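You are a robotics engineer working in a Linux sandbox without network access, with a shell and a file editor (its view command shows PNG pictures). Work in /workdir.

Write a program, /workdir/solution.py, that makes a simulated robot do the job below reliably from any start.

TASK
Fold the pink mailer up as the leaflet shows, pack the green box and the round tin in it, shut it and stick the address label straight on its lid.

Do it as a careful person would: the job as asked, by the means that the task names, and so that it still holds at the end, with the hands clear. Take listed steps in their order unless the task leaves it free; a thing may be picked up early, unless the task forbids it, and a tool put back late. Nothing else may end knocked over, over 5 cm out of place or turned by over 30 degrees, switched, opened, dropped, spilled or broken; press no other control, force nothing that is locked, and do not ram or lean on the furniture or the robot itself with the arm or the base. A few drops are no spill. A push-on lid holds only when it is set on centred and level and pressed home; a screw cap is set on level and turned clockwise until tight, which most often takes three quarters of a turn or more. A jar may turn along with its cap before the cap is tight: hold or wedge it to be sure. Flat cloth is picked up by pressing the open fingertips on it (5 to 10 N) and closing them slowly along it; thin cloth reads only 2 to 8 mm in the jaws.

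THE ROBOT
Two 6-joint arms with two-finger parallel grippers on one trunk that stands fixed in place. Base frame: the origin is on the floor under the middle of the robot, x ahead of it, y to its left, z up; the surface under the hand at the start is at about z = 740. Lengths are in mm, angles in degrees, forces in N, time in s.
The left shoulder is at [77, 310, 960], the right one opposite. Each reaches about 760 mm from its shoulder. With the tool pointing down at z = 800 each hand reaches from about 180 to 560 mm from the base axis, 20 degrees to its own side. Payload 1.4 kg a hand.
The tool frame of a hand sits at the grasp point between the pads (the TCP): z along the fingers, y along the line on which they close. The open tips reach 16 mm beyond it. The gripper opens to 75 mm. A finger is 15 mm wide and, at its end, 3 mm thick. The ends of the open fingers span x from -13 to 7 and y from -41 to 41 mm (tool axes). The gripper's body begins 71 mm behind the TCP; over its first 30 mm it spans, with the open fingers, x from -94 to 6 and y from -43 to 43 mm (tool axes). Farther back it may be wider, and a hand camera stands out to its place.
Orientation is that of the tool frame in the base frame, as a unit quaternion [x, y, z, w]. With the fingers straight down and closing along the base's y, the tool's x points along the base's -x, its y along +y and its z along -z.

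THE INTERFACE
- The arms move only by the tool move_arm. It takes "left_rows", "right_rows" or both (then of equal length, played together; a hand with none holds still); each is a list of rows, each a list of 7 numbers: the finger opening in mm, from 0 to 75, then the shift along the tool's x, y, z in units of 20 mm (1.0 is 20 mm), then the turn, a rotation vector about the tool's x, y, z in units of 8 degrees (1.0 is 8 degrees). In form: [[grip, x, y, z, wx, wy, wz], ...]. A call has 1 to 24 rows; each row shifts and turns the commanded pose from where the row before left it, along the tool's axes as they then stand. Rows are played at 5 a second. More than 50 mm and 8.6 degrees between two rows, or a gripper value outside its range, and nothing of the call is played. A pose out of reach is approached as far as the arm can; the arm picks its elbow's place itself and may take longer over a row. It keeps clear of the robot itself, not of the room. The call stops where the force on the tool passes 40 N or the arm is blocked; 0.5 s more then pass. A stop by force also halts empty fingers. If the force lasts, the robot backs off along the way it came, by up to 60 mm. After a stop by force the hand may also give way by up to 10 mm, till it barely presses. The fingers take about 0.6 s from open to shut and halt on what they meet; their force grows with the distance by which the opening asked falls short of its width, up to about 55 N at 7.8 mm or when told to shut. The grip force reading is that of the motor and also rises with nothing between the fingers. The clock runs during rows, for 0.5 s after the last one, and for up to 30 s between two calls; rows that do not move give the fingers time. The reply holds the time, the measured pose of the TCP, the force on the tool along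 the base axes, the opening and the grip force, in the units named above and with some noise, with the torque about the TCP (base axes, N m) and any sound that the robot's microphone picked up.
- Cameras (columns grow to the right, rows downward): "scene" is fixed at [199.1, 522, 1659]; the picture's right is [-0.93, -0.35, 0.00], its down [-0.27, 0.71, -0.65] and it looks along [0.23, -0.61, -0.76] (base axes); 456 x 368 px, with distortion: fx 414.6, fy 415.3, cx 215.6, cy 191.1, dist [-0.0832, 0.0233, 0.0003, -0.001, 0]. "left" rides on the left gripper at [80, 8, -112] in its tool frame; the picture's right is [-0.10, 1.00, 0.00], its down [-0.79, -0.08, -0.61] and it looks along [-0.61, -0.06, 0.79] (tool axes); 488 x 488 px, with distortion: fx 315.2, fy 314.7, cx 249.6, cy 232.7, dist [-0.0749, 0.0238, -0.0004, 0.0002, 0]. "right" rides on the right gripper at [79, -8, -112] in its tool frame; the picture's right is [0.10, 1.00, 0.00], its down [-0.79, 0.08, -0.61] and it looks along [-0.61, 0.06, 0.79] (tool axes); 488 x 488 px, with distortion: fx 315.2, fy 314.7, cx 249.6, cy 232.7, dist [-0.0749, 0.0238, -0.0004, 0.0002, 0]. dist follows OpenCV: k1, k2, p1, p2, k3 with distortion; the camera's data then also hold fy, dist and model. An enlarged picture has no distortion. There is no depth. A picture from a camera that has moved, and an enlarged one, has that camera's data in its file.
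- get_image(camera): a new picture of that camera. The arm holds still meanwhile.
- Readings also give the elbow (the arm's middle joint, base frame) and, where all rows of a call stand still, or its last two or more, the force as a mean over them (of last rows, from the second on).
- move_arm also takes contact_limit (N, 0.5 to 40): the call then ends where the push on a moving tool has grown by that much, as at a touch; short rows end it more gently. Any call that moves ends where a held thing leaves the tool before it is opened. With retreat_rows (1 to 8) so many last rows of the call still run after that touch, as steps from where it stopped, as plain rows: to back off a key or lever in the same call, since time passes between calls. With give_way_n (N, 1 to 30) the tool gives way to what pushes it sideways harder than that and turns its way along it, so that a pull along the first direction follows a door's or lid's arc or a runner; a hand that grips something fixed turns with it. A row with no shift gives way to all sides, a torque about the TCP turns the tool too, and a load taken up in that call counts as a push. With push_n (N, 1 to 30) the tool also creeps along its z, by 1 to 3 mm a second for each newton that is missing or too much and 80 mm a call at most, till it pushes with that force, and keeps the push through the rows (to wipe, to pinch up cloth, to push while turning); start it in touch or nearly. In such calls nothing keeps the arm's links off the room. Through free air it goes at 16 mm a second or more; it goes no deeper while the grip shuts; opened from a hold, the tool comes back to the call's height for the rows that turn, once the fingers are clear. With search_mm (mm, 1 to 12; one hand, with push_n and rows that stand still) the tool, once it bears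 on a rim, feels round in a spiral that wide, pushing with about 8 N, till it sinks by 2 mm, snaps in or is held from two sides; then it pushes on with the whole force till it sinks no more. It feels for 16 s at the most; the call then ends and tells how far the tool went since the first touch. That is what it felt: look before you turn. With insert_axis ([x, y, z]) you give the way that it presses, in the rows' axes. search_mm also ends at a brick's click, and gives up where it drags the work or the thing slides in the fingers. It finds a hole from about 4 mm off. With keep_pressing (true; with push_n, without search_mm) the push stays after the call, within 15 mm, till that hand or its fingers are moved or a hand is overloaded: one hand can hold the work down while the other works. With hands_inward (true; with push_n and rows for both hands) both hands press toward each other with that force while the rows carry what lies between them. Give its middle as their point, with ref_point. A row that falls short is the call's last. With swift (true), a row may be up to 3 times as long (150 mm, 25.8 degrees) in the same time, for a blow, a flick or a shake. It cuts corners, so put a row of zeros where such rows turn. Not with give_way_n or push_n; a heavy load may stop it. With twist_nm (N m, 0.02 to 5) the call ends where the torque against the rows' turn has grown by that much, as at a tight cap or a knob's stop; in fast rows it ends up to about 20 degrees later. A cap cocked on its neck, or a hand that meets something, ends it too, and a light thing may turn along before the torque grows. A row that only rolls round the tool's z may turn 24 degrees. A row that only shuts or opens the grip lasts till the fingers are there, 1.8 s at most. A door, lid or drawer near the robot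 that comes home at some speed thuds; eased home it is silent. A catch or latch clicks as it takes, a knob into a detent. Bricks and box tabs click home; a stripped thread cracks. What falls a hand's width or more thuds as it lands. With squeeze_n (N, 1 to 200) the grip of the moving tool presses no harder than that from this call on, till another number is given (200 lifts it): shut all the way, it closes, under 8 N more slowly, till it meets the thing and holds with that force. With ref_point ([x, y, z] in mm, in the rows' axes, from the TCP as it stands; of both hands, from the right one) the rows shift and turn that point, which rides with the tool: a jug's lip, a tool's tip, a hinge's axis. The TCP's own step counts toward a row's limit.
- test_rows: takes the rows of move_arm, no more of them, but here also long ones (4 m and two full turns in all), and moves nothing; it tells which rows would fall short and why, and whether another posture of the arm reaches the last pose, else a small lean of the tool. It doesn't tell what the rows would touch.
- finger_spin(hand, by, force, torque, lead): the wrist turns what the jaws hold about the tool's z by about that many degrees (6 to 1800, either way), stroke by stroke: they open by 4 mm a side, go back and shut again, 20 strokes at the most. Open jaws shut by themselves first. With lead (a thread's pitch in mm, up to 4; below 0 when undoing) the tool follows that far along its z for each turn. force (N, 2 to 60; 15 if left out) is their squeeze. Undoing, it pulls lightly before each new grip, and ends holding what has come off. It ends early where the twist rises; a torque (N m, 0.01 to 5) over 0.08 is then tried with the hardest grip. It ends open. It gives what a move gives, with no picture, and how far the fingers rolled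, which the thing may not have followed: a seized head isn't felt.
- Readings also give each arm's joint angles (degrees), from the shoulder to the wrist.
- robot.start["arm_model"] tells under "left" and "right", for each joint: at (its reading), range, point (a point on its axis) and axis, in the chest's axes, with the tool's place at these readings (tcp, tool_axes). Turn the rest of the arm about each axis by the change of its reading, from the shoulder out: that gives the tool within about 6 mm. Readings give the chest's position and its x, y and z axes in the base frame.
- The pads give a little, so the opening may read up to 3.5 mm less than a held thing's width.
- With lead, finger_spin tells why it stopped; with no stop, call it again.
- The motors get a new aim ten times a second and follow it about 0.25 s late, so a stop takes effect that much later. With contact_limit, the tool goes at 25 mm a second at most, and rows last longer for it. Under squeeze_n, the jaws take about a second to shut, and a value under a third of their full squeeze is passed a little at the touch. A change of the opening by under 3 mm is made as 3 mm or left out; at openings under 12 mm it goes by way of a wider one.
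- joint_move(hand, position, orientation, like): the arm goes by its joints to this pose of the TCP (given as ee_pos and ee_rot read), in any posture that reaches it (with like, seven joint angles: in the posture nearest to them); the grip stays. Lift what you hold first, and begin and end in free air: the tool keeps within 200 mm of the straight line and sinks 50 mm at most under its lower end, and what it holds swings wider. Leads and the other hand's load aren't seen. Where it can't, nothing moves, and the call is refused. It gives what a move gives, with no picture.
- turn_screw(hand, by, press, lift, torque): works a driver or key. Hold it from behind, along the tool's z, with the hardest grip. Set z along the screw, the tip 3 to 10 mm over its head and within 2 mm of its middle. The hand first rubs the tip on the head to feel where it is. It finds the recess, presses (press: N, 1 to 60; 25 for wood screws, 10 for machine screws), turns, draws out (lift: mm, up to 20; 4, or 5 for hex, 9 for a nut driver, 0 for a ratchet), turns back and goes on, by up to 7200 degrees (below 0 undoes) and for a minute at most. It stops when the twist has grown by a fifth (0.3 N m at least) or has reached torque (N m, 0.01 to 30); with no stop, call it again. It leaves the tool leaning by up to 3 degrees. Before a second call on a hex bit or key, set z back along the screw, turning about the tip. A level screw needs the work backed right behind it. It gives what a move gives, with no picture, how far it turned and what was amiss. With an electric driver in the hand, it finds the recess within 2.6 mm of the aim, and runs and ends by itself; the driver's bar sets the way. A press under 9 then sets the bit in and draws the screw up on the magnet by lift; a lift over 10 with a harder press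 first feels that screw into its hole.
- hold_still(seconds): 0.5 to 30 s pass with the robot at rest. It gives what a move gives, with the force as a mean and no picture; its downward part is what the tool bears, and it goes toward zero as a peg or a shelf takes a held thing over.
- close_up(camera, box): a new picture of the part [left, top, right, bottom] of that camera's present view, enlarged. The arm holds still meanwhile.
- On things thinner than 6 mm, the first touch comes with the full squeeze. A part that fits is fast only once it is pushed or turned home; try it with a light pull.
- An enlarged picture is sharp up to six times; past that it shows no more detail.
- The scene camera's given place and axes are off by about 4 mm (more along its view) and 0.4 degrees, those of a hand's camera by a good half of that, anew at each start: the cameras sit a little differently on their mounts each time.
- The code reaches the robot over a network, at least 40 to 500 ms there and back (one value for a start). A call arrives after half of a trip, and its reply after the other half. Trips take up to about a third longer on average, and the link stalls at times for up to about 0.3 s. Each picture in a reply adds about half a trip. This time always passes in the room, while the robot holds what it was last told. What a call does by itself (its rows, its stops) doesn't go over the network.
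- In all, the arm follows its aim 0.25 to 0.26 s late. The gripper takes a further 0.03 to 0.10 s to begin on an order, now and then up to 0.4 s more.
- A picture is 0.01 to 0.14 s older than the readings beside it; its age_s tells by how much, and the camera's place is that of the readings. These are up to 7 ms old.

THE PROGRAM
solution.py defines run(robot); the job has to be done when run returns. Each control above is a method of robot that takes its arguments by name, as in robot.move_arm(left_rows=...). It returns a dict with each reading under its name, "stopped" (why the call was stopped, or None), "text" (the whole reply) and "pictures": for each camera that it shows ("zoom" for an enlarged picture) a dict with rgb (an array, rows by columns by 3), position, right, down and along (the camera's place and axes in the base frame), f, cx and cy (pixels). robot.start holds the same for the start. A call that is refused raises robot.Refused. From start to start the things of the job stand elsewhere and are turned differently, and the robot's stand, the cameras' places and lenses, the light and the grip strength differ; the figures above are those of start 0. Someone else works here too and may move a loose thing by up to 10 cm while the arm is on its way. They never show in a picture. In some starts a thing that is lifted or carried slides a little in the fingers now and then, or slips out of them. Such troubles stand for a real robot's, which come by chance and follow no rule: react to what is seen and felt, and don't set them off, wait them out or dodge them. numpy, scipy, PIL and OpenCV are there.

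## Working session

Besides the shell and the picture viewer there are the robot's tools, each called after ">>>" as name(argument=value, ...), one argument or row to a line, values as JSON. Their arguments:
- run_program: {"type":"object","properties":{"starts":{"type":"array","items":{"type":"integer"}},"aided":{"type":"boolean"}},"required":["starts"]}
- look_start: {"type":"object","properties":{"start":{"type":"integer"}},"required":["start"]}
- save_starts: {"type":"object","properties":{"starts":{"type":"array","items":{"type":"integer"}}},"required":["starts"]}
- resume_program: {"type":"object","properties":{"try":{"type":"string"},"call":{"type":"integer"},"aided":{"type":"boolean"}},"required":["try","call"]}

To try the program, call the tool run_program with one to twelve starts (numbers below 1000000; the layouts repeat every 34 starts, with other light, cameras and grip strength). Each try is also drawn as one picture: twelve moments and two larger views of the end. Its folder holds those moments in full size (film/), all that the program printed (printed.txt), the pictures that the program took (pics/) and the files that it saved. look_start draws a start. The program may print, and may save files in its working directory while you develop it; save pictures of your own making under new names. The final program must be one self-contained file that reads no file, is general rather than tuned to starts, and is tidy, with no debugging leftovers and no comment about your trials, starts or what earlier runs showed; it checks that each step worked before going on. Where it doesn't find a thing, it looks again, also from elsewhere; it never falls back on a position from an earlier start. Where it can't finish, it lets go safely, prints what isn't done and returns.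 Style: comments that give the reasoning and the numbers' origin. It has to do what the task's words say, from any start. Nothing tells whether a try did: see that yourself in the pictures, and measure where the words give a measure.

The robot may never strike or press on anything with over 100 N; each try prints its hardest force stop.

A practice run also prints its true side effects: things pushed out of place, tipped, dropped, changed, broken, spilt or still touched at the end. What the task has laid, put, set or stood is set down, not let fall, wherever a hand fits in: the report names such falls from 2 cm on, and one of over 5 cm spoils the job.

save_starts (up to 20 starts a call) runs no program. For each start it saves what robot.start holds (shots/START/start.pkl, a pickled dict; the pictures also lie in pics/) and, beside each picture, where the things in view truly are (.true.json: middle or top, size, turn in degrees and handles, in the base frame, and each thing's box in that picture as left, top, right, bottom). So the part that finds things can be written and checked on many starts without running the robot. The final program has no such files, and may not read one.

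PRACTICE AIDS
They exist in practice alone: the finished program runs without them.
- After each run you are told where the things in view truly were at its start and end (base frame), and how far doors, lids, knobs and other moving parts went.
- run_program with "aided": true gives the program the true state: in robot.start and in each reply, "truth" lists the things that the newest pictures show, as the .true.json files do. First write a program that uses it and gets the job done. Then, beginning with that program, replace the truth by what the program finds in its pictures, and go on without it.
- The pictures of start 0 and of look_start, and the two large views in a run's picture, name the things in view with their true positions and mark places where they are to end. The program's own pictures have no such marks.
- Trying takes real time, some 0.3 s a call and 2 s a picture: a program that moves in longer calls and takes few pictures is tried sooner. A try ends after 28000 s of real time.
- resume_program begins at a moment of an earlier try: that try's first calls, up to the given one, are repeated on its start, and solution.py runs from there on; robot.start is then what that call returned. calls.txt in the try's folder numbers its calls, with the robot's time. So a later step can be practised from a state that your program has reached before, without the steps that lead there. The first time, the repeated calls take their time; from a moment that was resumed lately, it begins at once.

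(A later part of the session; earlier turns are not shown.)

```bash
cd /workdir; cat src/k_job.py | head -420
```

```text
# ---------------------------------------------------------------------------- the job

def overbent(back):
    return on_lid(back, 0, press=4, bend=np.interp(back, [70, 140], [180, 340]))


def at_ease(angle):
    """The lid held at this angle with its own crease giving 20 degrees: then nothing pushes the base along."""
    return on_lid(angle - 20, 0, angle)


def back_needs(side, back):
    down, leaning = pinch(20, 3)
    holds = [on_base("back", 18)] + ([down.off(0, 0, 45), down, leaning[-1]] if back < 10 else [])
    work = [under_lid(max(back, 12), 0, 142, 14), under_lid(max(back, 12)), under_lid(max(back, 45)), on_lid(79, 0, 85)]
    return [(OTHER[side], at) for at in holds] + [(side, at) for at in work]


def overbend_needs(side, angle):
    return [(OTHER[side], on_base("lid", 14))] + [(side, at) for at in (at_ease(angle), overbent(100), overbent(140))]


def pressing_front(force):
    at = before_front(136, 0)
    return touch(at.tip - at.grip / 2 * at.R[:, 1], at.R, at.grip, -1, force * along(-65))


def front_needs(side):
    holds = [on_lid(62, 0).off(0, 0, 36), on_lid(62, 0), on_base("front", 22)]
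    work = [before_front(30, 0).off(-28, 0, 0, out=out) for out in (50, 0)] + [before_front(90, 5), pressing_front(17)]
    return [(OTHER[side], at) for at in holds] + [(side, at) for at in work]


EARS = {"back ear": 155, "front ear": 140}  # the front ears are bent somewhat already, by the front wall's overbending


def ear_needs(side, mailer):
    work = [at for ear, most in EARS.items() for at in way_behind(ear, mailer, 0)[1:] + [behind_flap(ear, mailer, most, 2)]]
    return [(OTHER[side], on_front(0, 5))] + [(side, at) for at in work]


ROLLED = {"outer": 90, "top": 82, "inner": 97, "back ear": 89, "front ear": 89, "front": 88, "back": 89}
UNDER_FLAP = under_side(11, 121, 24, 48, 56, pitch=15)


def beside_lid(back, lid, wing=0):
    """The way in from the side to the leaning lid, the front finger before a wing that stands inward."""
    astride = on_lid(back, 75 if wing > 20 else 60, lid).but(R=held(90, 45, -2)).off(-6 if wing > 20 else 8, 0, 0)
    return [astride.off(0, 80, 25), astride]


def side_needs(side, first):
    work = [UNDER_FLAP.off(0, 38, 4), UNDER_FLAP, on_side(28, 70, 0, 4), on_side(90, 0, 0, -3, 21), ROLL_UP[1], ROLL_UP[-1], ROLL_IN[3], on_roll(21, 0, 12)]
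    holds = beside_lid(68, 68) + [on_lid(back, 0, press=7) for back in (80, 92)]
    holds, work = (holds, work) if first else ([], work + [before_wing(-28), before_wing(50)])
    return [(OTHER[side], at) for at in holds + [on_front(0, 5)]] + [(side, at) for at in work]


def in_box(name, z, grip, pitch):
    """The green box goes in across the middle and is pushed back; the tin goes in before it."""
    return At((2, 0, z), held(90, pitch, 6), grip) if name == "green box" else At((-18, 0, z), held(180, pitch), grip)


def pack_needs():
    return [("left", in_box(name, z, 60, pitch)) for name, pitch in zip(LOOSE, (0, 20)) for z in (5, 100)]


def on_top(u, v, z=0.0, press=0.0, grip=26):
    return At((u, v, LID_TOP + z), held(90, 6), grip, (0, 0, -press))


def over_lid(depth, z, grip, lean=60):
    """The hand that holds the label; where the label first touches, it slides some 6 mm on."""
    return at_label(depth - 5, LID_TOP + z, grip, lean)


LID_TOP = 58.5
SHUT_FOLDS = {"lid": 91, "tuck": 89}
TUCK_PITCH = {"left": 30, "right": 15}  # the left hand only holds the tuck, and reaches farther when tipped


def label_needs():
    return [("right", over_lid(12, 3, 0)), ("right", over_lid(-24, 16, 12)), ("left", on_top(18, 0, press=8))]


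def lid_needs():
    return [("right", at) for at in (SHUTTING[0][-1], SHUTTING[2][-1], SHUTTING[-1][-1])] + label_needs()


def flap_needs():
    wings = way_behind("wing", None, 0)[1:] + [behind_flap("wing", None, 152, 3)]
    both = [(side, at) for side in SIDES for at in wings + [on_tuck(0, 0, 6, pitch=TUCK_PITCH[side])]]
    return both + [("right", on_tuck(74, 0, 6, 1))] + lid_needs()


class Job(Planner):
    TRIES = 4

    def __init__(self, robot):
        super().__init__(robot)
        self.holds = dict.fromkeys(SIDES)
        self.worked, self.locked = set(), set()  # creases bent since the last look, and those that can move no more
        self.packed, self.pressed, self.view = set(), False, None
        self.tried, self.taken_at = 0, None  # tries at this step so far; where the thing in the left hand lay

    def at(self, side, at):
        return at.into(side, self.mailer.origin, self.mailer.yaw)

    def move(self, side, way, speed=120, **options):
        """Plays a way that is given for the left hand in the mailer's axes."""
        self.go(side, [self.at(side, at) for at in way], speed, **options)

    def reach(self, side, way, speed=120, **options):
        """Like move, but from wherever the hand is."""
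        self.travel(side, self.at(side, way[0]))
        self.move(side, way[1:], speed, **options)

    def fold(self, side, name):
        return self.mailer.folds[name if name in PANELS else f"{side} {name}"]

    def expect(self, side, folds, locked=False):
        folds = {name if name in PANELS else f"{side} {name}": angle for name, angle in folds.items()}
        self.mailer = self.mailer.folded(folds)
        (self.locked if locked else self.worked).update(folds)

    def measure(self, views):
        """A crease just bent may be at any angle. So may those that a passing hand can brush, but a change
        there needs stronger evidence. The others are only measured anew, unless they are still flat."""
        gains = {name: np.inf for name, angle in self.mailer.folds.items() if angle}
        gains |= dict.fromkeys(("back", "lid", views[0].side + " wing"), 20) | dict.fromkeys(self.worked, 6)
        fixed = self.locked | ({"base", "front"} if "front" in self.holds.values() else {"base"})
        hanging = "lid" in self.holds.values() and self.mailer.folds["back"] < 82
        return recognise(views, self.mailer, 6 if hanging else 0.5, {name: gains[name] for name in PANELS if name in gains.keys() - fixed})

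    def look(self, side, az=145):
        """Finds the mailer and its folds anew; if the picture does not bear them out, also from elsewhere.
        A flap that is seen edge-on does not show, so fresh folds always get two views."""
        views = []
        for az, pitch, distance in ((az, 15, 400), (az + (45 if az < 135 else -38), 22, 420), (130, 8, 480)):
            self.face(side, self.mailer.at(20, 0, 30), az + SIGN[side] * self.mailer.yaw, pitch, distance=distance)
            views.append(self.hands.view(side))
            if len(views) > 1 or not self.worked - {"front"}:
                state = self.measure(views)
                if state.support > 0.65:
                    break
        else:
            self.worked = set(PANELS)
            state = self.measure(views)
        if state.support < 0.4:
            raise Failed("the mailer cannot be made out")
        self.mailer, self.worked, self.view = state.placed(*state.place), set(), views[-1]
        # Someone may have moved a loose thing, or the mailer may have pushed it.
        masks = colour_masks(self.view, self.table[side])
        for name in set(LOOSE) & set(self.bench.blocks):
            block = spot(self.view, masks, name)
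            if block and block.misfit < 1.5 and 15 < norm(block.centre - self.bench.blocks[name].centre) < 130:
                self.bench.note(name, block)
        return self.view

    # ------------------------------------------------------------------------ holding

    def grasp(self, side, squeeze=200):
        """Shuts the jaws, which takes its time under a limited squeeze. Gives the width of what they hold."""
        for _ in range(4):
            self.go(side, [self.hands.goal[side].but(grip=0)] * 4, squeeze_n=squeeze)
            if self.hands.reply[side + "_grip_force"] > min(squeeze / 2, 20) or self.hands.width(side) < 0.5:
                break
        return self.hands.width(side)

    def let_go(self, side):
        if self.holds[side]:
            here = self.hands.goal[side]
            wide = 62 if self.holds[side] in LOOSE else here.grip if here.grip > 20 else 36
            leaving = [here.off(0, 0, 10, out=20, grip=wide), here.off(0, 0, 15, out=80, grip=wide)]
            if self.holds[side] == "tuck":
                leaving = [here.off(*self.mailer.R @ [0, 62 * SIGN[side], 18], grip=wide)]
            self.go(side, [here.off(), here.off(grip=wide)] + leaving, squeeze_n=200)
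            self.holds[side] = None

    def hold_base(self, side, at):
        self.let_go(side)
        self.reach(side, [at.off(0, 0, 25, out=50), at.off(0, 0, 14)])
        self.holds[side] = "base"
        self.move(side, [at.off(0, 0, -1), at], 40)

    def hold_front(self, side):
        if self.holds[side] != "front":
            self.let_go(side)
            angle = min(self.fold(side, "front"), 90) - 2
            self.reach(side, [on_front(30, 0, angle).off(out=75), on_front(30, 0, angle)])
            self.holds[side] = "front"
            self.move(side, [on_front(20, 0, angle), on_front(0, 0, angle), on_front(0, 5), on_front(0, 5)], squeeze_n=200)
            self.expect(side, {"front": 88})
            if not 0.8 < self.hands.width(side) < 5:
                raise Failed("the front wall is not in the jaws")

    def hold_lid(self, side):
        """Takes the lid from the side, and draws it to 80 degrees."""
        self.let_go(side)
        back = min(self.fold(side, "back"), 84)
        self.reach(side, beside_lid(back, back + self.fold(side, "lid"), self.fold(side, "wing")))
        self.holds[side] = "lid"
        self.move(side, [on_lid(back / 2 + 40, 30).but(R=held(90, 45, -8))] + [on_lid(80, 0)] * 2, squeeze_n=200)
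        if not 0.8 < self.hands.width(side) < 5:
            raise Failed("the lid is not in the jaws")

    def hold_tuck(self, side):
        if self.holds[side] != "tuck":
            self.let_go(side)
            holding = on_tuck(0, 0, 6, pitch=TUCK_PITCH[side])
            astride = At((self.mailer.spot("tuck", 251, 26) - self.mailer.origin) @ self.mailer.R, holding.R, 40)
            self.reach(side, [astride.off(0, 62, 14), astride])
            self.holds[side] = "tuck"
            self.move(side, [astride.but(grip=0)] * 3 + [holding], squeeze_n=200)
            self.expect(side, {"lid": 90 - self.fold(side, "back"), "tuck": 0})
            if not 0.8 < self.hands.width(side) < 5:
                raise Failed("the tuck flap is not in the jaws")

    def stand_by(self, side):
        """Takes a hand out of the other one's way."""
        self.let_go(side)
        if SIGN[side] * (self.hands.goal[side].tip - self.mailer.origin) @ self.mailer.R[:, 1] < 190:
            self.face(side, self.mailer.at(0, SIGN[side] * 160, 0), 120, 15)

    # ------------------------------------------------------------------------ making room

    def find(self, name):
        """Looks at a thing from near by, and all round the bench if it is not where it was seen last."""
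        side, last = "right" if name == "label" else "left", self.bench.blocks.get(name)
        targets = [(vec(x, SIGN[side] * y, TABLE), 170) for x, y in ((470, 260), (600, 200), (330, 300), (560, 380), (450, 100), (380, 450))]
        targets = ([(last.centre, 170), (last.centre, 100)] if last else []) + targets
        for _ in range(12):
            if not targets:
                break
            target, az = targets.pop(0)
            self.face(side, target, az, 12, distance=330)
            view = self.hands.view(side)
            block = spot(view, colour_masks(view, self.table[side]), name)
            if block and (block.misfit < 1.5 or last and norm(block.centre - last.centre) < 130):
                self.bench.note(name, block)
                if norm(block.centre - target) < 40:
                    return block
                targets.insert(0, (block.centre, az))
        raise Failed(f"the {name} is nowhere to be seen")

    def slide(self, name, room):
        if any(self.holds.values()):
            self.recover()
        self.stand_by("right")
        block = self.find(name)
        at, shift = self.best_slide(name, room)
        self.travel("left", at.off(0, 0, 40))
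        self.go("left", [at.off(0, 0, 10)])
        self.go("left", [at.off(), at], 40)
        # The soft arm trails by about a centimetre under the thing's friction.
        shift = shift + 8 * unit(shift)
        self.go("left", [at.but(tip=at.tip + shift)], 70)
        here = self.hands.pose("left")[0]
        self.go("left", [at.but(tip=here).off(0, 0, 8), at.but(tip=here).off(0, 0, 50)])
        block.centre[:2] = here[:2]
        self.look("left")
        return self.find(name)

    def choose(self, options, first=None, favourite=None, folds=None):
        """Of several ways to do a piece of work, {hand: needs}, the best one and the place for it. `first`
        tells what each needs where the mailer is now, `folds` how it will be folded by then.
        Loose things in the way are slid aside, unless a hand has the lid."""
        def best(skip):
            now, self.mailer = self.mailer, self.mailer.folded(folds or {})
            plans = [(side, *self.best_place(needs, skip)) for side, needs in options.items()]
            cost, side, place = min([(cost + self.cost_here(first[side] if first else [], skip) + 20 * (favourite == OTHER[side]), side, place)
                                     for side, place, cost in plans])
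            room, self.mailer = self.room(place, options[side]), now
            return cost, side, place, room

        for _ in range(3):
            cost, side, place, _ = best(())
            if cost < 40 or "lid" in self.holds.values():
                break
            freed, _, _, room = best(LOOSE)
            if freed > cost - 25:
                break
            self.slide(min((name for name in LOOSE if name in self.bench.blocks), key=lambda name: self.bench.blocks[name].gap(room)), room)
        return side, place

    def drag(self, side, hold, place):
        """Drags the mailer with the fingertips pressed on it. They slip by about a seventh of the way."""
        self.stand_by(OTHER[side])
        self.hold_base(side, hold)
        start, goal = self.at(side, hold), hold.into(side, *level(place))
        pull = 2 * unit(goal.tip - start.tip)
        self.go(side, [start.but(push=start.push + pull)])
        self.haul(side, goal.but(push=goal.push + pull), 60, 5)
        self.mailer = self.mailer.placed(*(0.85 * place + 0.15 * self.mailer.place))
        self.let_go(side)
        self.look(side)

    def lay_out(self):
        """Gives the hand that is to lift the lid. If neither can where the blank lies, it is dragged."""
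        for _ in range(4):
            options = {side: back_needs(side, self.fold(side, "back")) for side in SIDES}
            cost, side = min((self.cost_here(needs), side) for side, needs in options.items())
            if cost < 45:
                break
            hold = on_base("back", 10)
            side, place = self.choose(options, {side: [(OTHER[side], hold)] for side in SIDES})
            if norm(place - self.mailer.place) > 1:
                self.drag(OTHER[side], hold, place)
        return side

    def shift(self, side, hold, place):
        """Moves the mailer, which the hand holds in this way, just clear of the table. Tells whether it did."""
        if norm(place - self.mailer.place) < 1:
            return False
        self.move(side, [hold.off(0, 0, 2)])
        self.mailer = self.mailer.placed(*place)
        self.move(side, [hold.off(0, 0, 2)] * 3, 80)
        return True

    def carry(self, side, needs):
        """The hand takes the front wall, and carries the mailer to where the work can be done."""
        other, taking = OTHER[side], [on_front(30).off(out=75), on_front(0)]
        cost = {hand: self.cost_here([(hand, at) for at in taking], LOOSE) for hand in SIDES}
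        # If the mailer lies badly for this hand, the other one brings it.
        helpers = [other] if self.holds[side] != "front" and cost[side] > cost[other] + 150 else []
        place = self.choose({side: needs + [(hand, on_front(0)) for hand in helpers]})[1]
        for hand in helpers + [side]:
            self.stand_by(OTHER[hand])
            self.hold_front(hand)
            if self.shift(hand, on_front(0), place):
                self.move(hand, [on_front(0, 5)])

    # ------------------------------------------------------------------------ folding

    def pinch_up(self, side):
        """The bite holds only if the outer fingertip stands right on the table, so the hand's tilt is varied."""
        for tilt in (1.2, 0, 2.5, -1, 4):
            down, leaning = pinch(20, tilt)
            self.reach(side, [down.off(0, 0, 45), down.off(0, 0, 28)], squeeze_n=200)
            self.move(side, [down.off(0, 0, 14)], 40)
            self.holds[side] = "edge"
            self.move(side, [down.off(0, 0, 2), down], 40)
            self.move(side, [down.but(grip=grip) for grip in (68, 62, 62)])
            self.move(side, leaning, 40)
            self.peek()
            if self.hands.reply[side + "_grip_force"] > 2:
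                return
            self.let_go(side)
            self.look(side, 110)
        raise Failed("the blank's edge slips out of the jaws")

    def lift_lid(self, side, angle):
        """One hand gets a finger under the lid, raises it to this angle, and takes hold of it."""
        holder, start = OTHER[side], min(max(self.fold(side, "back"), 12), angle - 12)
        beside = under_lid(start, 0, 142, 14)
        self.reach(side, [beside.off(0, 10, 50), beside])
        if self.fold(side, "back") < 10:
            self.pinch_up(holder)
        self.holds[side] = "lid"
        self.move(side, [beside, under_lid(start, 0, 100, 12), under_lid(start, 0, 60, 8)], 80)
        if self.holds[holder]:
            self.go(holder, [self.hands.goal[holder].but(grip=66)] * 2)
        self.hold_base(holder, on_base("back", 18))
        self.peek()
        self.move(side, [under_lid(back) for back in np.r_[np.arange(start, angle - 9, 4), angle - 8]], 60)
        self.peek()
        holding = on_lid(angle - 6, 0, angle, bend=150)
        self.move(side, [holding.off(-10, 0, 0, grip=20)] + [holding] * 3, 60)
        if not 0.8 < self.hands.width(side) < 5:
            raise Failed("the lid is not in the jaws")

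    def overbending(self, side):
        """The angle at which this hand can take the lid: the lower, the farther that stays from the other
        wrist. And what each hand needs to bend the wall over; the other one must first take the lid from it."""
        angle = next((angle for angle in (70, 78) if self.cost_here([(side, on_lid(angle - 6, 0, angle)), (side, at_ease(angle))]) < 35), 85)
        handing = [(side, at_ease(angle))] + [(OTHER[side], at) for at in beside_lid(angle - 20, angle)]
        return angle, {side: overbend_needs(side, angle), OTHER[side]: handing + overbend_needs(OTHER[side], angle)}

    def raise_back(self):
        # Room for the overbending is made while both hands are still free.
        side = self.lay_out()
        angle, options = self.overbending(side)
        self.choose(options, favourite=side, folds={"back": angle - 20, "lid": 20})
        side = self.lay_out()
        holder = OTHER[side]
        self.look(holder, 110)
        angle, options = self.overbending(side)
        self.lift_lid(side, angle)
        self.move(side, [at_ease(angle)], 60)
        self.expect(side, {"back": angle - 20, "lid": 20})
        self.stand_by(holder)
        bender, place = self.choose(options, favourite=side)
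        if self.shift(side, at_ease(angle).off(0, 0, 3), place):
            self.look(holder)
        if bender != side:
            self.holds[bender] = "lid"
            self.reach(bender, beside_lid(angle - 20, angle) + [at_ease(angle).but(grip=30)] + [at_ease(angle)] * 3, 80)
            if not 0.8 < self.hands.width(bender) < 5:
                raise Failed("the lid is not in the jaws")
            self.stand_by(side)
            side, holder = bender, side
        self.peek()
        self.hold_base(holder, on_base("lid", 14))
        self.move(side, [overbent(back) for back in np.r_[np.arange(angle, 135, 10), 140]], 80)
        self.hands.wait(12)
        self.peek()
        resting = on_lid(76, 0, max(angle, 78))
        self.move(side, [on_lid(back, 0, press=2, bend=4 * (back - 70)) for back in (125, 110, 95)] + [resting], 80)
        self.move(side, [resting.but(grip=50)] * 2 + [resting.off(0, 80, 25, grip=50)])
        self.holds[side] = None
        self.let_go(holder)
        self.expect(side, {"back": 72, "lid": 0})
        self.look(side, 110)

    def raise_front(self):
        back, lid, front = (self.mailer.folds[name] for name in ("back", "lid", "front"))
        side, place = self.choose({side: front_needs(side) for side in SIDES},
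                                  {side: [(OTHER[side], at) for at in beside_lid(back, back + lid)] for side in SIDES})
```

```bash
cd /workdir; sed -n 421,815p src/k_job.py
```

```text
        holder, start = OTHER[side], max(front, 30)
        self.stand_by(side)
        self.hold_lid(holder)
        # Hanging by its lid, the mailer sags till the back crease is at 72 degrees or less. Held 3 degrees
        # nose up and lifted, it lets a finger in under the front wall.
        hang = min(back - 4, 72) - 3
        level_hold = on_lid(hang + 2, 0, hang + lid)
        lifted = level_hold.off(0, 0, max(41 - 57.5 * sind(front), 3))
        self.move(holder, [on_lid(82, 0).off(0, 0, 15)], 80)
        self.mailer = self.mailer.placed(*place)
        self.move(holder, [lifted] * 2, 80)
        self.peek()
        under = before_front(start, 0, 1).off(np.interp(start, [30, 55], [4, 0]), 0, 3)
        clear = under.off(-np.interp(start, [30, 55], [32, 7]), 0, 2)
        self.reach(side, [clear.off(out=50), clear, under], 80)
        self.holds[side] = "edge"
        self.move(holder, [level_hold, level_hold.but(grip=50)], 60)
        self.peek()
        self.mailer = self.mailer.placed(*self.mailer.at(7, 0, 0)[:2], self.mailer.yaw)  # it slides a little down the finger
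        self.hold_base(holder, on_base("front", 22))
        self.peek()

        def against(angle):
            return before_front(angle, np.interp(angle, [30, 50, 90, 135], [2.5, 4, 5, 6]))

        self.move(side, [against(angle) for angle in np.arange(start, 134, 5)] + [against(136)], 60)
        self.peek()
        # At 135 degrees the wall jams, with its ears on the side flaps. It must go 12 degrees further, but
        # no more, or the ears stay bent far back. So the force is dosed by how far the fingertip sinks.
        self.move(side, [pressing_front(9)] * 2)
        jammed, force = self.hands.pose(side)[0], 14
        for _ in range(6):
            self.move(side, [pressing_front(force)])
            self.hands.wait(1.5)
            force = min(force + np.clip(6 - norm(self.hands.pose(side)[0] - jammed), -3, 3), 27)
        self.peek()
        leaving = [before_front(angle, 0) for angle in (95, 80, 70)]
        self.move(side, [against(angle) for angle in (136, 125, 110)] + leaving + [leaving[-1].off(0, 0, 50)], 60)
        self.holds[side] = None
        self.expect(side, {"front": 86, "left front ear": -11, "right front ear": -11})
        self.let_go(holder)
        self.look(side, 150)

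    def sweep(self, side, flap, most, force, seconds):
        """Sweeps an ear or a wing inward with the shut fingers."""
        start = self.fold(side, flap)
        way = way_behind(flap, self.mailer, start)
        self.reach(side, way[:2])
        self.holds[side] = "edge"
        self.move(side, way[2:], 70)
        angles = [start + 2] + [angle for angle in np.linspace(15, most, 9) if angle > start + 6]
        self.move(side, [behind_flap(flap, self.mailer, angle, np.interp(angle - start, [0, 30, 135], [0.5, 0.8 * force, force])) for angle in angles], 60)
        self.hands.wait(seconds)
        leaving = [behind_flap(flap, self.mailer, angle) for angle in (120, 100, 80, 65)]
        self.move(side, leaving + [leaving[-1].off(0, 45, 25), leaving[-1].off(0, 60, 35 if flap == "wing" else 75)], 80)
        self.holds[side] = None
        self.expect(side, {flap: 85})

    def fold_ears(self, side):
        self.carry(OTHER[side], ear_needs(side, self.mailer))
        self.look(side)
        for ear, most in EARS.items():
            # An ear that stands out by over 10 degrees would jam the side wall.
            for more in (0, 8):
                if self.fold(side, ear) < 80:
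                    self.sweep(side, ear, most + more, 2, 6)
                    self.look(side)

    def clear_wing(self, side):
        """Once the back wall is held upright, the rising side flap would catch on the wing's edge.
        Pushing the wing back leaves it and the lid a centimetre farther off."""
        lid, wing = min(self.fold(side, "back") + self.fold(side, "lid"), 90), max(self.fold(side, "wing"), 0)
        way = [before_wing(back, 0, lid, share * wing) for back, share in ((-28, 1), (0, 1), (0, 0.5), (0, 0))]
        self.reach(side, [way[0].off(out=80)] + way + [before_wing(50, 2.5, lid)], 80)
        self.hands.wait(3)
        self.move(side, [before_wing(-5, 0, lid), before_wing(-10, 0, lid).off(out=80)], 80)
        self.expect(side, {"wing": -10} if "lid" in self.holds.values() else {"wing": -10, "lid": -5})

    def bend_side(self, side):
        """Lifts the side flap and bends the two creases of the wall's top."""
        holder = OTHER[side]
        self.carry(holder, side_needs(side, not self.locked))
        if self.locked:
            self.clear_wing(side)
        self.look(side, 160)
        if self.fold(side, "outer") < 25:
            # With the mailer lifted, a finger fits under the flap.
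            held_down = self.hands.goal[holder]
            self.reach(side, [UNDER_FLAP.off(0, 38, 74), UNDER_FLAP.off(0, 38, 4)])
            self.go(holder, [held_down.off(0, 0, 33)])
            self.holds[side] = "edge"
            self.move(side, [UNDER_FLAP], 60)
            self.go(holder, [held_down.off(), held_down], 50)
            self.move(side, [under_side(outer, 121, 24, 46, 44, 1.5) for outer in (20, 32, 44)] + [under_side(45, WALL, -4, 45, 40, 1.5)], 80)
            outer = 45
        else:
            outer = min(self.fold(side, "outer"), 70)
            self.reach(side, [on_side(outer, 0, 44).off(out=85), on_side(outer, 0, 36)], 80)
            self.holds[side] = "edge"
        self.move(side, [on_side(outer, 0, 14, -1)])
        if not 0.8 < self.grasp(side, 30) < 5:
            raise Failed("the side flap is not in the jaws")
        self.move(side, [on_side(38, 30, 0, 3), on_side(28, 70, 0, 4), on_side(50, 40, 0, -1), on_side(70, 20, 0, -2, 21), on_side(90, 0, 0, -3, 21)], 70)
        self.move(side, [on_side(70, 15, 0), on_side(50, 28, 0), on_side(50, 28, 30), on_side(50, 28, 30).off(out=75)], squeeze_n=200)
        self.holds[side] = None
        self.expect(side, {"outer": 46, "top": 30})
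        self.look(side, 160)

    def astray(self, side):
        return norm(self.hands.pose(side)[0] - self.hands.goal[side].tip) > 13

    def roll_side(self, side):
        holder, first = OTHER[side], not self.locked
        self.carry(holder, side_needs(side, first))
        if first:
            self.let_go(holder)
            self.look(holder)
            self.hold_lid(holder)
            self.move(holder, [on_lid(80, 0, press=7)], 50)
            self.expect(side, {"back": 78, "lid": 2})
        if self.fold(side, "wing") > (12 if first else -4 - self.fold(side, "lid")):
            self.clear_wing(side)
        self.look(side, 160)
        self.reach(side, ROLL_UP, 80)
        self.holds[side], self.hands.heard = "wall", ""
        # A hand that stays well off its way has caught on something, and going on would only crumple the wall.
        latched, leaving = False, [at.off() for at in ROLL_UP[-2::-1]]
        if not self.astray(side):
            # The back ear goes into the wall only with the back wall upright; the first wall then keeps it so.
            if first:
                self.move(holder, [on_lid(92, 0, press=7)], 50)
            self.move(side, ROLL_IN[:4], 50)
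            leaving = [ROLL_IN[1], ROLL_IN[0].off(0, 0, 50)]
        if not self.astray(side):
            self.move(side, ROLL_IN[4:] + [on_roll(16, 0)] * 2, squeeze_n=50)
            latched, leaving = self.hands.width(side) < 12 and self.seat_tabs(side), [on_roll(21, 26), on_roll(90, 26).off(-6, 0, 0)]
        self.move(side, leaving, squeeze_n=200)
        self.holds[side] = None
        if latched:
            self.expect(side, ROLLED, locked=True)
        else:
            self.expect(side, {"outer": 50, "top": 50, "inner": 35, "wing": self.fold(side, "wing")})
        self.let_go(holder)
        self.look(side, 160)

    def seat_tabs(self, side):
        """A light grip slides down both walls, which are 9.4 mm thick together, and takes the inner
        one's tabs home. Tells whether they clicked."""
        for grip in (8.0, 7.2, 8.8):
            self.move(side, [on_roll(18, 22), on_roll(28, 22)], squeeze_n=200)
            self.move(side, [on_roll(28, opening) for opening in (17, 13, grip, grip)])
            for at in (on_roll(21, grip, 13), on_roll(21, grip, 22), on_roll(16, 14, 5)):
                if "click" not in self.hands.heard:
                    self.move(side, [at] * 2, 30)
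            if "click" in self.hands.heard:
                return True
        return False

    # ------------------------------------------------------------------------ packing and shutting

    def bring(self, needs):
        """Takes the made-up mailer to where the work can be done, unless it stands there."""
        place, cost = self.best_place(needs)
        if self.fold("right", "lid") < 25 and norm(place - self.mailer.place) > 1:
            self.carry("right", needs)
        elif self.fold("right", "lid") > 80 and self.cost_here(needs) > cost + 60:
            self.drag("left", on_top(0, 0, press=10), place)
        self.stand_by("right")

    def inside(self, name):
        """Looks whether a thing lies in the mailer: a third of its top must show over the base.
        The tin's bright lid mirrors the pink walls, so it is told by brightness."""
        view = self.look("left", 100)
        pixels = view.project(grid(np.arange(-46, 47, 2), np.arange(-70, 59, 2), [20]) @ self.mailer.R.T + self.mailer.origin)
        green = pick(colour_masks(view, self.table["left"])["green box"], pixels) > 0
        light = pick(view.rgb[..., 1], pixels)
        shown = green if name == "green box" else light > 1.4 * np.median(light[~green])
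        return 4 * shown.sum() > np.prod(THINGS[name][0][:2]) / 3

    def gone(self, block):
        """A last look before the fingers go down: does bare table show where the thing was?"""
        view = self.hands.view("left")
        top = block.centre + (grid([-0.3, 0, 0.3], [-0.25, 0, 0.25], [0.5]) * block.size) @ rz(block.yaw).T
        return pick(colour_masks(view, self.table["left"])["bare"], view.project(top)).mean() > 0.3

    def pick_up(self, name):
        """Gives the pitch with which the hand holds the thing."""
        block = self.find(name)
        for _ in range(2):
            if self.best_grip(name)[2] > 45:
                block = self.slide(name, self.outline(self.mailer.place))
        grip, pitch, _ = self.best_grip(name)
        self.travel("left", grip.off(0, 0, 70))
        if self.gone(block):
            raise Failed(f"the {name} has been moved")
        self.go("left", [grip.off(0, 0, 26), grip], 80)
        self.holds["left"] = name
        if not 36 < self.grasp("left", 15) < 47:
            raise Failed(f"the {name} is not in the jaws")
        self.taken_at = grip.but(grip=0)
        self.go("left", [self.taken_at.off(0, 0, 70)])
        self.load["left"] = balls((np.outer([-0.5, 0, 0.5], rz(block.yaw)[:, 0]) * (block.size[0] - block.size[1]) + 5 * UP) @ grip.R + TIP * UP, 24)
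        del self.bench.blocks[name]
        return pitch

    def put_in(self, name, pitch):
        self.travel("left", self.at("left", in_box(name, 100, 0, pitch)))
        if self.hands.width("left") < 36:
            raise Failed(f"the {name} slipped out")
        self.move("left", [in_box(name, 30, 0, pitch), in_box(name, 7, 0, pitch)], 80)
        self.load["left"], self.taken_at = np.zeros((0, 4)), None
        self.move("left", [in_box(name, 7, 56, pitch)] * 3 + [in_box(name, 32, 56, pitch)], squeeze_n=200)
        if name == "green box":
            stick = At((-28, 0, 10), held(90), 0)
            self.move("left", [in_box(name, 32, 0, pitch), stick.off(0, 0, 22), stick])
            self.move("left", [At((3, 0, 10), held(90, 0, 8), 0, (1.5, 0, 0))], 60)
            self.move("left", [stick.off(18, 0, 2), stick.off(18, 0, 90)])
        else:
            self.move("left", [in_box(name, 100, 56, pitch)])
        self.holds["left"] = None

    def pack(self, name):
        self.bring(pack_needs())
        if not self.inside(name):
            self.put_in(name, self.pick_up(name))
            if not self.inside(name):
                raise Failed(f"the {name} does not show in the mailer")
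        self.packed.add(name)

    def fold_wing(self, side):
        holder = OTHER[side]
        if self.holds[holder] != "tuck":
            if max(self.fold(each, "wing") for each in SIDES) < 60:
                self.bring(flap_needs())
            self.stand_by(side)
            self.look(holder)
            self.hold_tuck(holder)
        self.look(side)
        self.sweep(side, "wing", 152, 3, 4)
        self.look(side)

    def bend_tuck(self):
        self.stand_by("left")
        self.hold_tuck("right")
        self.move("right", [on_tuck(tuck, 0, 6, min(tuck / 16, 1)) for tuck in (8, 16, 30, 45, 60, 74)], 60)
        self.hands.wait(4)
        self.move("right", [on_tuck(60, 0, 3, 0.5), on_tuck(45, 0), on_tuck(45, 30), on_tuck(45, 30).off(out=40)], 80)
        self.holds["right"] = None
        self.expect("right", {"tuck": 43})
        self.look("right", 110)

    def shut(self):
        if self.tried:
            self.bring(lid_needs())
            self.look("right", 110)
        self.stand_by("left")
        lid, tuck = self.fold("right", "lid") + self.fold("right", "back") - 90, self.fold("right", "tuck")
        self.reach("right", [over_ridge(lid, tuck, 5, 60).off(0, 0, 30), over_ridge(lid, tuck, 2, 60).off(0, 0, 4)], 80)
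        self.holds["right"] = "ridge"
        for way in SHUTTING:
            self.move("right", way, 40)
        self.hands.wait(3)
        self.move("right", [SHUTTING[-1][-1].off(0, 0, z) for z in (0, 25, 70)], 60)
        self.holds["right"] = None
        self.expect("right", SHUT_FOLDS)
        self.look("right", 110)

    def lay_label(self):
        self.bring(label_needs())
        self.stand_by("left")
        label = self.find("label")

        def at_feeder(depth, z, grip, lean):
            return at_label(depth, z, grip, lean).into("right", label.centre, label.yaw)

        # The flatter the hand lies the less it bends the label, but the nearer its wrist comes to the stand.
        lean = min((60, 52, 45, 40), key=lambda lean: self.strain("right", at_feeder(-22, 2, 30, lean), ("label", "feeder")) - lean / 2)
        self.travel("right", at_feeder(-24, 25, 30, lean))
        self.go("right", [at_feeder(-22, 2, 30, lean), at_feeder(12, 2, 30, lean)], 60)
        self.go("right", [at_feeder(12, 3, grip, lean) for grip in (15, 0, 0)], squeeze_n=200)
        self.go("right", [at_feeder(8, 25, 0, lean), at_feeder(-5, 70, 0, lean)], 50)
        self.reach("right", [over_lid(12, 85, 0), over_lid(25, 50, 0)], 50)
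        self.peek("held")
        self.move("right", [over_lid(24, 38, 0)], 50)
        self.move("right", [over_lid(17, 22, 0), over_lid(13, 8, 0), over_lid(12, 3, 0)], 40)
        # The glue holds on to the lower finger, so the other hand keeps the label down while that one leaves.
        other = self.hands.spheres("right")

        def cost(at):
            at, arm = self.at("left", at), self.hands.arm["left"]
            return self.strain("left", at) + shortfall(sphere_gap(arm_at(arm.real(arm.solve(at.tip, at.R)), at.grip), other), 35) ** 2 / 4

        press = min((on_top(14, 0, press=8).but(R=held(*pose)) for pose in grid([90, 110], [6, 25, 35], [0, -10])), key=cost)
        self.reach("left", [press.off(0, 50, 80), press.off(0, 0, 25)])
        self.move("left", [press.off(), press], 40)
        self.move("right", [over_lid(15, 8, 12)] * 3, 40)
        self.move("right", [over_lid(4, 9, 12), over_lid(-8, 10, 12), over_lid(-24, 16, 12)], 30)
        self.move("left", [press.off(), press.off(0, 0, 30), press.off(0, 90, 90)])
        self.move("right", [over_lid(-30, 45, 12, 55)])
        self.stand_by("right")
        self.look("left", 100)

    def label_on_lid(self):
        """Where the last look shows the label on the lid, as (u, v, skew); None if it does not."""
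        spots = grid(np.arange(-50, 51, 2), np.arange(-74, 75, 2), [LID_TOP])
        pixels = self.view.project(spots @ self.mailer.R.T + self.mailer.origin)
        white = (pick(~self.view.pink & ~self.view.dark, pixels) > 0).astype(np.uint8).reshape(51, -1)
        white = cv2.morphologyEx(white, cv2.MORPH_OPEN, np.ones((5, 5))).ravel() > 0
        if 4 * white.sum() > 2400:  # half of the label
            middle, _, skew = cv2.minAreaRect(spots[white, :2].astype(np.float32))
            return vec(*middle, wrap(skew, 90))

    def press_label(self):
        """Dabs the label down all over with both fingertips; rubbing would drag the light box along."""
        self.stand_by("right")
        u, v, _ = self.label_on_lid()
        self.travel("left", self.at("left", on_top(u, v, 40, grip=40)))
        dabs = grid([0, 20, -20], [0, 8, 16, -8, -16])
        self.move("left", [on_top(u + du, v + dv, z, press, 40) for dv, du in dabs for z, press in ((7, 0), (0, 0), (0, 4), (0, 4), (0, 0), (7, 0))], 80)
        self.move("left", [on_top(u, v, 70)])
        self.look("left", 100)
        self.pressed = self.label_on_lid() is not None

    # ------------------------------------------------------------------------ all of it

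    def look_round(self):
        sights = self.learn_arms()[0]
        views = [view for view, _ in sights]
        self.table = {side: table_colour([view for view in views if view.side == side]) for side in SIDES}
        for side in SIDES:
            for x, y, az, pitch in ((560, 250, 165, 22), (430, 330, 180, 5)):
                self.face(side, vec(x, SIGN[side] * y, TABLE), az, pitch, distance=400)
                views.append(self.hands.view(side))
        masks = [colour_masks(view, self.table[view.side]) for view in views]
        things = {}
        for name in THINGS:
            found = [block for block in (spot(view, mask, name) for view, mask in zip(views, masks)) if block]
            if found:
                things[name] = min(found, key=lambda block: block.misfit + block.range / 300)
        self.bench = survey(views, masks, self.mailer, things)

    def insist(self, what, creases, done, attempt, *args):
        """Tries a step until the pictures show it done."""
        for self.tried in range(self.TRIES):
            if done():
                return
            try:
                attempt(*args)
            except Failed as why:
                print(f"{what}: {why}")
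                self.worked.update(creases)
                self.recover()
        if not done():
            raise Failed(what)

    def release(self):
        """Sets down what is carried, and lets go: first with the hand that works, then with the one that holds."""
        if self.taken_at and self.hands.width("left") > 30:
            with suppress(Failed):
                self.travel("left", self.taken_at.off(0, 0, 70))
                self.go("left", [self.taken_at], 60)
        self.taken_at = None
        for side in sorted(SIDES, key=lambda side: self.holds[side] in ("base", "front", "lid", "tuck")):
            with suppress(Failed):
                self.let_go(side)
            self.holds[side], self.load[side] = None, np.zeros((0, 4))

    def recover(self):
        self.release()
        self.stand_by("right")
        self.look("left")

    def steps(self):
        """The leaflet's steps: each with the creases it works on, the test for it, and the work."""
        fold = self.fold
        yield "raising the back wall", ["back", "lid"], lambda: fold("left", "back") > 55, self.raise_back
        # A front wall that leans out by over 7 degrees keeps its ear from going into the side wall.
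        yield "raising the front wall", ["front"], lambda: fold("left", "front") > (83.5 if self.tried < 2 else 78), self.raise_front
        for side in SIDES:
            ears = [f"{side} {ear}" for ear in EARS]
            yield f"folding the {side} ears in", ears, lambda: min(fold(side, ear) for ear in EARS) >= 70, self.fold_ears, side
        for side in SIDES[::-1]:
            wall = [f"{side} {name}" for name in ("outer", "top", "inner")]
            yield f"bending the {side} flap", wall, lambda: fold(side, "outer") > 24 and fold(side, "top") + fold(side, "inner") > 12, self.bend_side, side
            yield f"rolling the {side} wall", wall, lambda: f"{side} inner" in self.locked, self.roll_side, side
        for name in LOOSE:
            yield f"packing the {name}", [], lambda: name in self.packed, self.pack, name
        for side in SIDES[::-1]:
            yield f"folding the {side} wing in", [f"{side} wing"], lambda: fold(side, "wing") > 82, self.fold_wing, side
            self.expect(side, {"wing": fold(side, "wing")}, locked=True)
        yield "bending the tuck flap", ["lid", "tuck"], lambda: fold("right", "tuck") > 35, self.bend_tuck
        yield "shutting the lid", ["lid", "tuck"], lambda: fold("right", "back") + fold("right", "lid") > 174, self.shut
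        self.expect("left", SHUT_FOLDS, locked=True)
        yield "laying the label on", [], lambda: self.label_on_lid() is not None, self.lay_label
        yield "pressing the label down", [], lambda: self.pressed, self.press_label
```

```bash
cd /workdir; cat src/g_bench.py; grep -n "=====\|FIND\|PRINT\|SURVEY\|LABEL" runs/109_start349/log.txt | cut -c1-260; ls runs/109_start349 | head -30; ls runs/109_start349/pics | tail -30
```

```text
# ---------------------------------------------------------------------------- the bench

def chroma(view):
    """The logarithms of red and of blue over green; shade and exposure leave them alone."""
    c = np.log(cv2.GaussianBlur(view.rgb.astype(np.float32), (0, 0), 0.7) + 1)
    return c[..., [0, 2]] - c[..., 1:2]


def table_colour(views):
    """The table's chroma in one camera, taken from a band round the flat blank."""
    bands = []
    for view in views:
        away = cv2.distanceTransform((~view.pink).astype(np.uint8), cv2.DIST_L2, 3)
        bands.append(chroma(view)[(away > 6) & (away < 14) & ~view.dark & (view.rgb.max(-1) < 250)])
    return np.median(np.vstack(bands), 0)


def colour_masks(view, table):
    """Against the table's chroma, white and grey read (0.10, -0.09) and the green box (-0.3, -0.19)."""
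    red, blue = np.moveaxis(chroma(view) - table, -1, 0)
    light = cv2.GaussianBlur(view.rgb[..., 1], (0, 0), 0.7).astype(float)
    bare = (np.hypot(red, blue) < 0.065) & (light > 85)
    level = np.median(light[bare]) if bare.sum() > 2000 else 1.05 * np.median(light[view.pink | (light > 120)])
    pale = (red - blue > 0.085) & (red > 0)
    # The mailer tints the tin's lid, but never as far as its mirror image in the tin's side, at (0.3, -0.03).
    tin = pale & (red < 0.33) & (blue < -red / 3) & (light > 0.6 * level)
    # Blur gives the dark box's outermost pixel the colour of its brighter surroundings.
    green = cv2.dilate(((red + blue < -0.2) & (blue < -0.03) & (light > 12)).astype(np.uint8), np.ones((3, 3)))
    return {"bare": bare & (light > 0.6 * level), "dark": light < 0.7 * level, "green box": green,
            "tin": tin, "label": pale & (red < 0.25) & (light > min(1.02 * level, 235))}


BOX_CORNERS = grid([-0.5, 0.5], [-0.5, 0.5], [-0.5, 0.5])
ROUND = np.c_[cosd(np.arange(0, 360, 15)), sind(np.arange(0, 360, 15))]
# Each thing's size, the height of its middle over the table, and the corners of what shows of it
# (the tin's side mirrors the table, so only its lid counts).
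THINGS = {"green box": (vec(106, 41, 18), 9, BOX_CORNERS),
          "tin": (vec(44, 44, 17), 8.5, np.c_[ROUND / 2, np.full(len(ROUND), 0.5)]),
          "label": (vec(80, 60, 0.3), 75.3, BOX_CORNERS)}


def spot(view, masks, name, floor=TABLE):
    """The patch of the thing's colour whose outline fits its shape best, as a Block; None if none fits
    to 2 mm. Outlines are compared by how far they reach in each of 24 directions."""
    size, height, corners = THINGS[name]
    mask = cv2.morphologyEx(masks[name].astype(np.uint8), cv2.MORPH_OPEN, cv2.getStructuringElement(cv2.MORPH_ELLIPSE, (5, 5)))
    found = []
    for patch in cv2.findContours(mask, cv2.RETR_LIST, cv2.CHAIN_APPROX_NONE)[0]:
        pixels = patch[:, 0].astype(float)
        if len(pixels) < 40 or not view.within(pixels).all():
            continue
        middle, sides, yaw = cv2.minAreaRect(view.onto(pixels, floor + height + size[2] / 2)[:, :2].astype(np.float32))
        if not 0.75 < max(sides) / size[0] < 1.8 or not 0.75 < min(sides) / size[1] < 1.8:
            continue
        reach, scale = (pixels @ ROUND.T).max(0) + 0.5, norm(view.eye - [*middle, floor]) / view.focal[0]

        def misses(x):
            return scale * ((view.project(corners * size @ rz(x[2]).T + [*x[:2], floor + height]) @ ROUND.T).max(0) - reach)

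        best = least_squares(misses, [*middle, yaw + 90 * (sides[0] < sides[1])], loss="soft_l1")
        block = Block((*best.x[:2], floor + height), wrap(best.x[2], 180), size)
        block.misfit, block.range = np.sqrt(np.mean(best.fun ** 2)), scale * view.focal[0]
        # Other white cards do not lie on a dark feeder.
        beside = view.project(block.centre + grid([10, 30, 50], [-42, 42], [0]) @ rz(block.yaw).T)
        if block.misfit < 2 and (name != "label" or pick(masks["dark"], beside).mean() > 0.6):
            found.append(block)
    return min(found, key=lambda block: block.misfit, default=None)


class Bench:
    """What stands round the mailer: heights over a grid of the table, and a few known blocks."""

    CELL, CORNER, SHAPE = 10.0, vec(60, -700, TABLE), (85, 141, 40)
    CELLS = CORNER + CELL * grid(range(SHAPE[0]), range(SHAPE[1]), [0])

    def __init__(self, heights, edge=0.0):
        self.heights, self.edge, self.blocks = heights.reshape(self.SHAPE[:2]), edge, {}
        solid = self.CELL * np.arange(self.SHAPE[2]) < self.heights[..., None]
        self.field = self.CELL * (distance_transform_edt(~solid) - distance_transform_edt(solid).clip(1) + 0.5)

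    def gap(self, spheres, skip=()):
        cells = np.moveaxis((spheres[..., :3] - self.CORNER) / self.CELL, -1, 0)
        gap = (map_coordinates(self.field, cells, order=1, mode="nearest") - spheres[..., 3]).min(-1)
        return np.min([gap] + [block.gap(spheres) for name, block in self.blocks.items() if name not in skip], 0)

    def note(self, name, block):
        self.blocks[name] = block
        if name == "label":  # it sticks out 25 mm from the top of its feeder
            self.blocks["feeder"] = Block(block.at(43, 0, -38), block.yaw, (118, 120, 75))


def survey(views, masks, blank, things):
    """The bench as these views show it: there is free air along every ray that ends on bare table."""
    levels = np.arange(0, 101, 10)
    voxels = Bench.CELLS[:, None] + np.outer(levels, UP)
    flat = np.c_[Bench.CELLS, np.zeros(len(Bench.CELLS))][:, None]
    free, under = np.zeros(voxels.shape[:2], bool), blank.gap(flat) < 8
    for view, mask in zip(views, masks):
        # Opening the mask drops small blue patches, as on the leaflet; closing it drops the thin leads.
        bare = cv2.morphologyEx(mask["bare"].astype(np.uint8), cv2.MORPH_OPEN, np.ones((9, 9))) > 0
        free |= pick(bare, view.project(voxels)) & (norm(voxels - view.eye) < 3 * (view.eye[2] - voxels[..., 2]))
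    clear = free[:, 0] | under
    for name, block in things.items():  # these have blocks of their own
        block = Block(block.at(43, 0, -75), block.yaw, (150, 150, 9)) if name == "label" else block
        clear |= block.gap(flat) < 25
    clear = clear.reshape(Bench.SHAPE[:2])
    x = Bench.CELLS[:, 0].reshape(clear.shape)
    edge = np.percentile(x[free[:, 0].reshape(clear.shape).argmax(0), 0][50:95], 20)
    clear |= x < edge + 40
    heights = np.where(free.any(1), levels[free.argmax(1)], 110).reshape(clear.shape)
    # What hides the table's far side is taken for an easel that leans back at 65 degrees.
    seen_to = np.maximum.accumulate(np.where(clear, x, 0), 0)
    easel = np.where(seen_to > edge + 100, 20 + 2.2 * (x - np.maximum(seen_to, 450)), 0)
    heights = np.where(heights > 100, np.maximum(110, easel), heights)
    # The stand's plate may hide the table's near part; it reaches at least as far as the blank does.
    bench = Bench(np.where(clear, 0, heights), min(edge, blank.points("rim")[:, 0].min()))
    for name, block in things.items():
        bench.note(name, block)
    return bench
30:SURVEY [275.6  58.6  10.8] gauge (array([269.,  58.,  11.]), array([275.6,  58.6,  10.8])) edge 148.76054917163788 {'green box': (array([523.3, 304.8, 749. ]), -48), 'tin': (array([423.7, 273.6, 748.5]), 67), 'label': (array([ 435.4, -187.5,  815.3]), -17),
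31:#57 57.2 ===== ck0 @56 raising the back wall
92:#117 160.9 ===== ck1 @115 raising the front wall
126:#156 222.9 ===== ck2 @154 folding the left ears in
153:#188 278.4 ===== ck3 @186 folding the right ears in
161:#195 FIND tin [421.9 272.6 748.5] -66.7 0.9 true [422.4 272.  114.8 748. ]
172:#207 FIND tin [405.1 290.6 748.5] 67.1 0.79 true [405.5 291.1 109.8 748. ]
198:#238 361.3 ===== ck4 @236 bending the right flap
220:#260 393.8 ===== ck5 @258 rolling the right wall
306:#354 534.2 ===== ck6 @352 bending the left flap
334:#386 583.5 ===== ck7 @384 rolling the left wall
352:#403 611.1 ===== ck8 @401 packing the green box
359:#409 FIND green box [523.  303.7 749. ] -48.5 0.52 true [520.6 303.6 -47.2 749. ]
376:#423 639.1 ===== ck9 @421 packing the tin
382:#428 FIND tin [405.3 292.6 748.5] -62.4 0.74 true [405.5 291.1 109.8 748. ]
389:   PRINT packing the tin: stopped in row 5 (left hand): the force on the tool passed its limit at 40 N (the readings are from after the stop); the commanded pose is now the measured one
397:#440 FIND tin [404.9 289.5 748.5] 65.9 0.82 true [404.5 288.1 105.8 749. ]
412:#452 673.8 ===== ck10 @450 folding the right wing in
441:#484 720.9 ===== ck11 @482 folding the left wing in
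460:#508 755.4 ===== ck12 @506 bending the tuck flap
467:#517 771.1 ===== ck13 @515 shutting the lid
479:#531 795.3 ===== ck14 @529 laying the label on
480:   LABEL None
491:   PRINT laying the label on: the label is nowhere to be seen
494:   LABEL None
506:   PRINT laying the label on: the label is nowhere to be seen
509:   LABEL None
520:   PRINT laying the label on: the label is nowhere to be seen
523:   LABEL None
524:===== FAILED laying the label on
525:   PRINT FAILED laying the label on
calls.txt
ck0.npy
ck0.pkl
ck1.npy
ck1.pkl
ck10.npy
ck10.pkl
ck11.npy
ck11.pkl
ck12.npy
ck12.pkl
ck13.npy
ck13.pkl
ck14.npy
ck14.pkl
ck2.npy
ck2.pkl
ck3.npy
ck3.pkl
ck4.npy
ck4.pkl
ck5.npy
ck5.pkl
ck6.npy
ck6.pkl
ck7.npy
ck7.pkl
ck8.npy
ck8.pkl
ck9.npy
595_right.json
595_right.png
597_right.json
597_right.png
599_right.json
599_right.png
601_left.json
601_left.png
602_scene.json
602_scene.png
605_right.json
605_right.png
607_right.json
607_right.png
609_right.json
609_right.png
611_right.json
611_right.png
613_right.json
613_right.png
615_right.json
615_right.png
617_right.json
617_right.png
619_right.json
619_right.png
621_left.json
621_left.png
622_scene.json
622_scene.png
```

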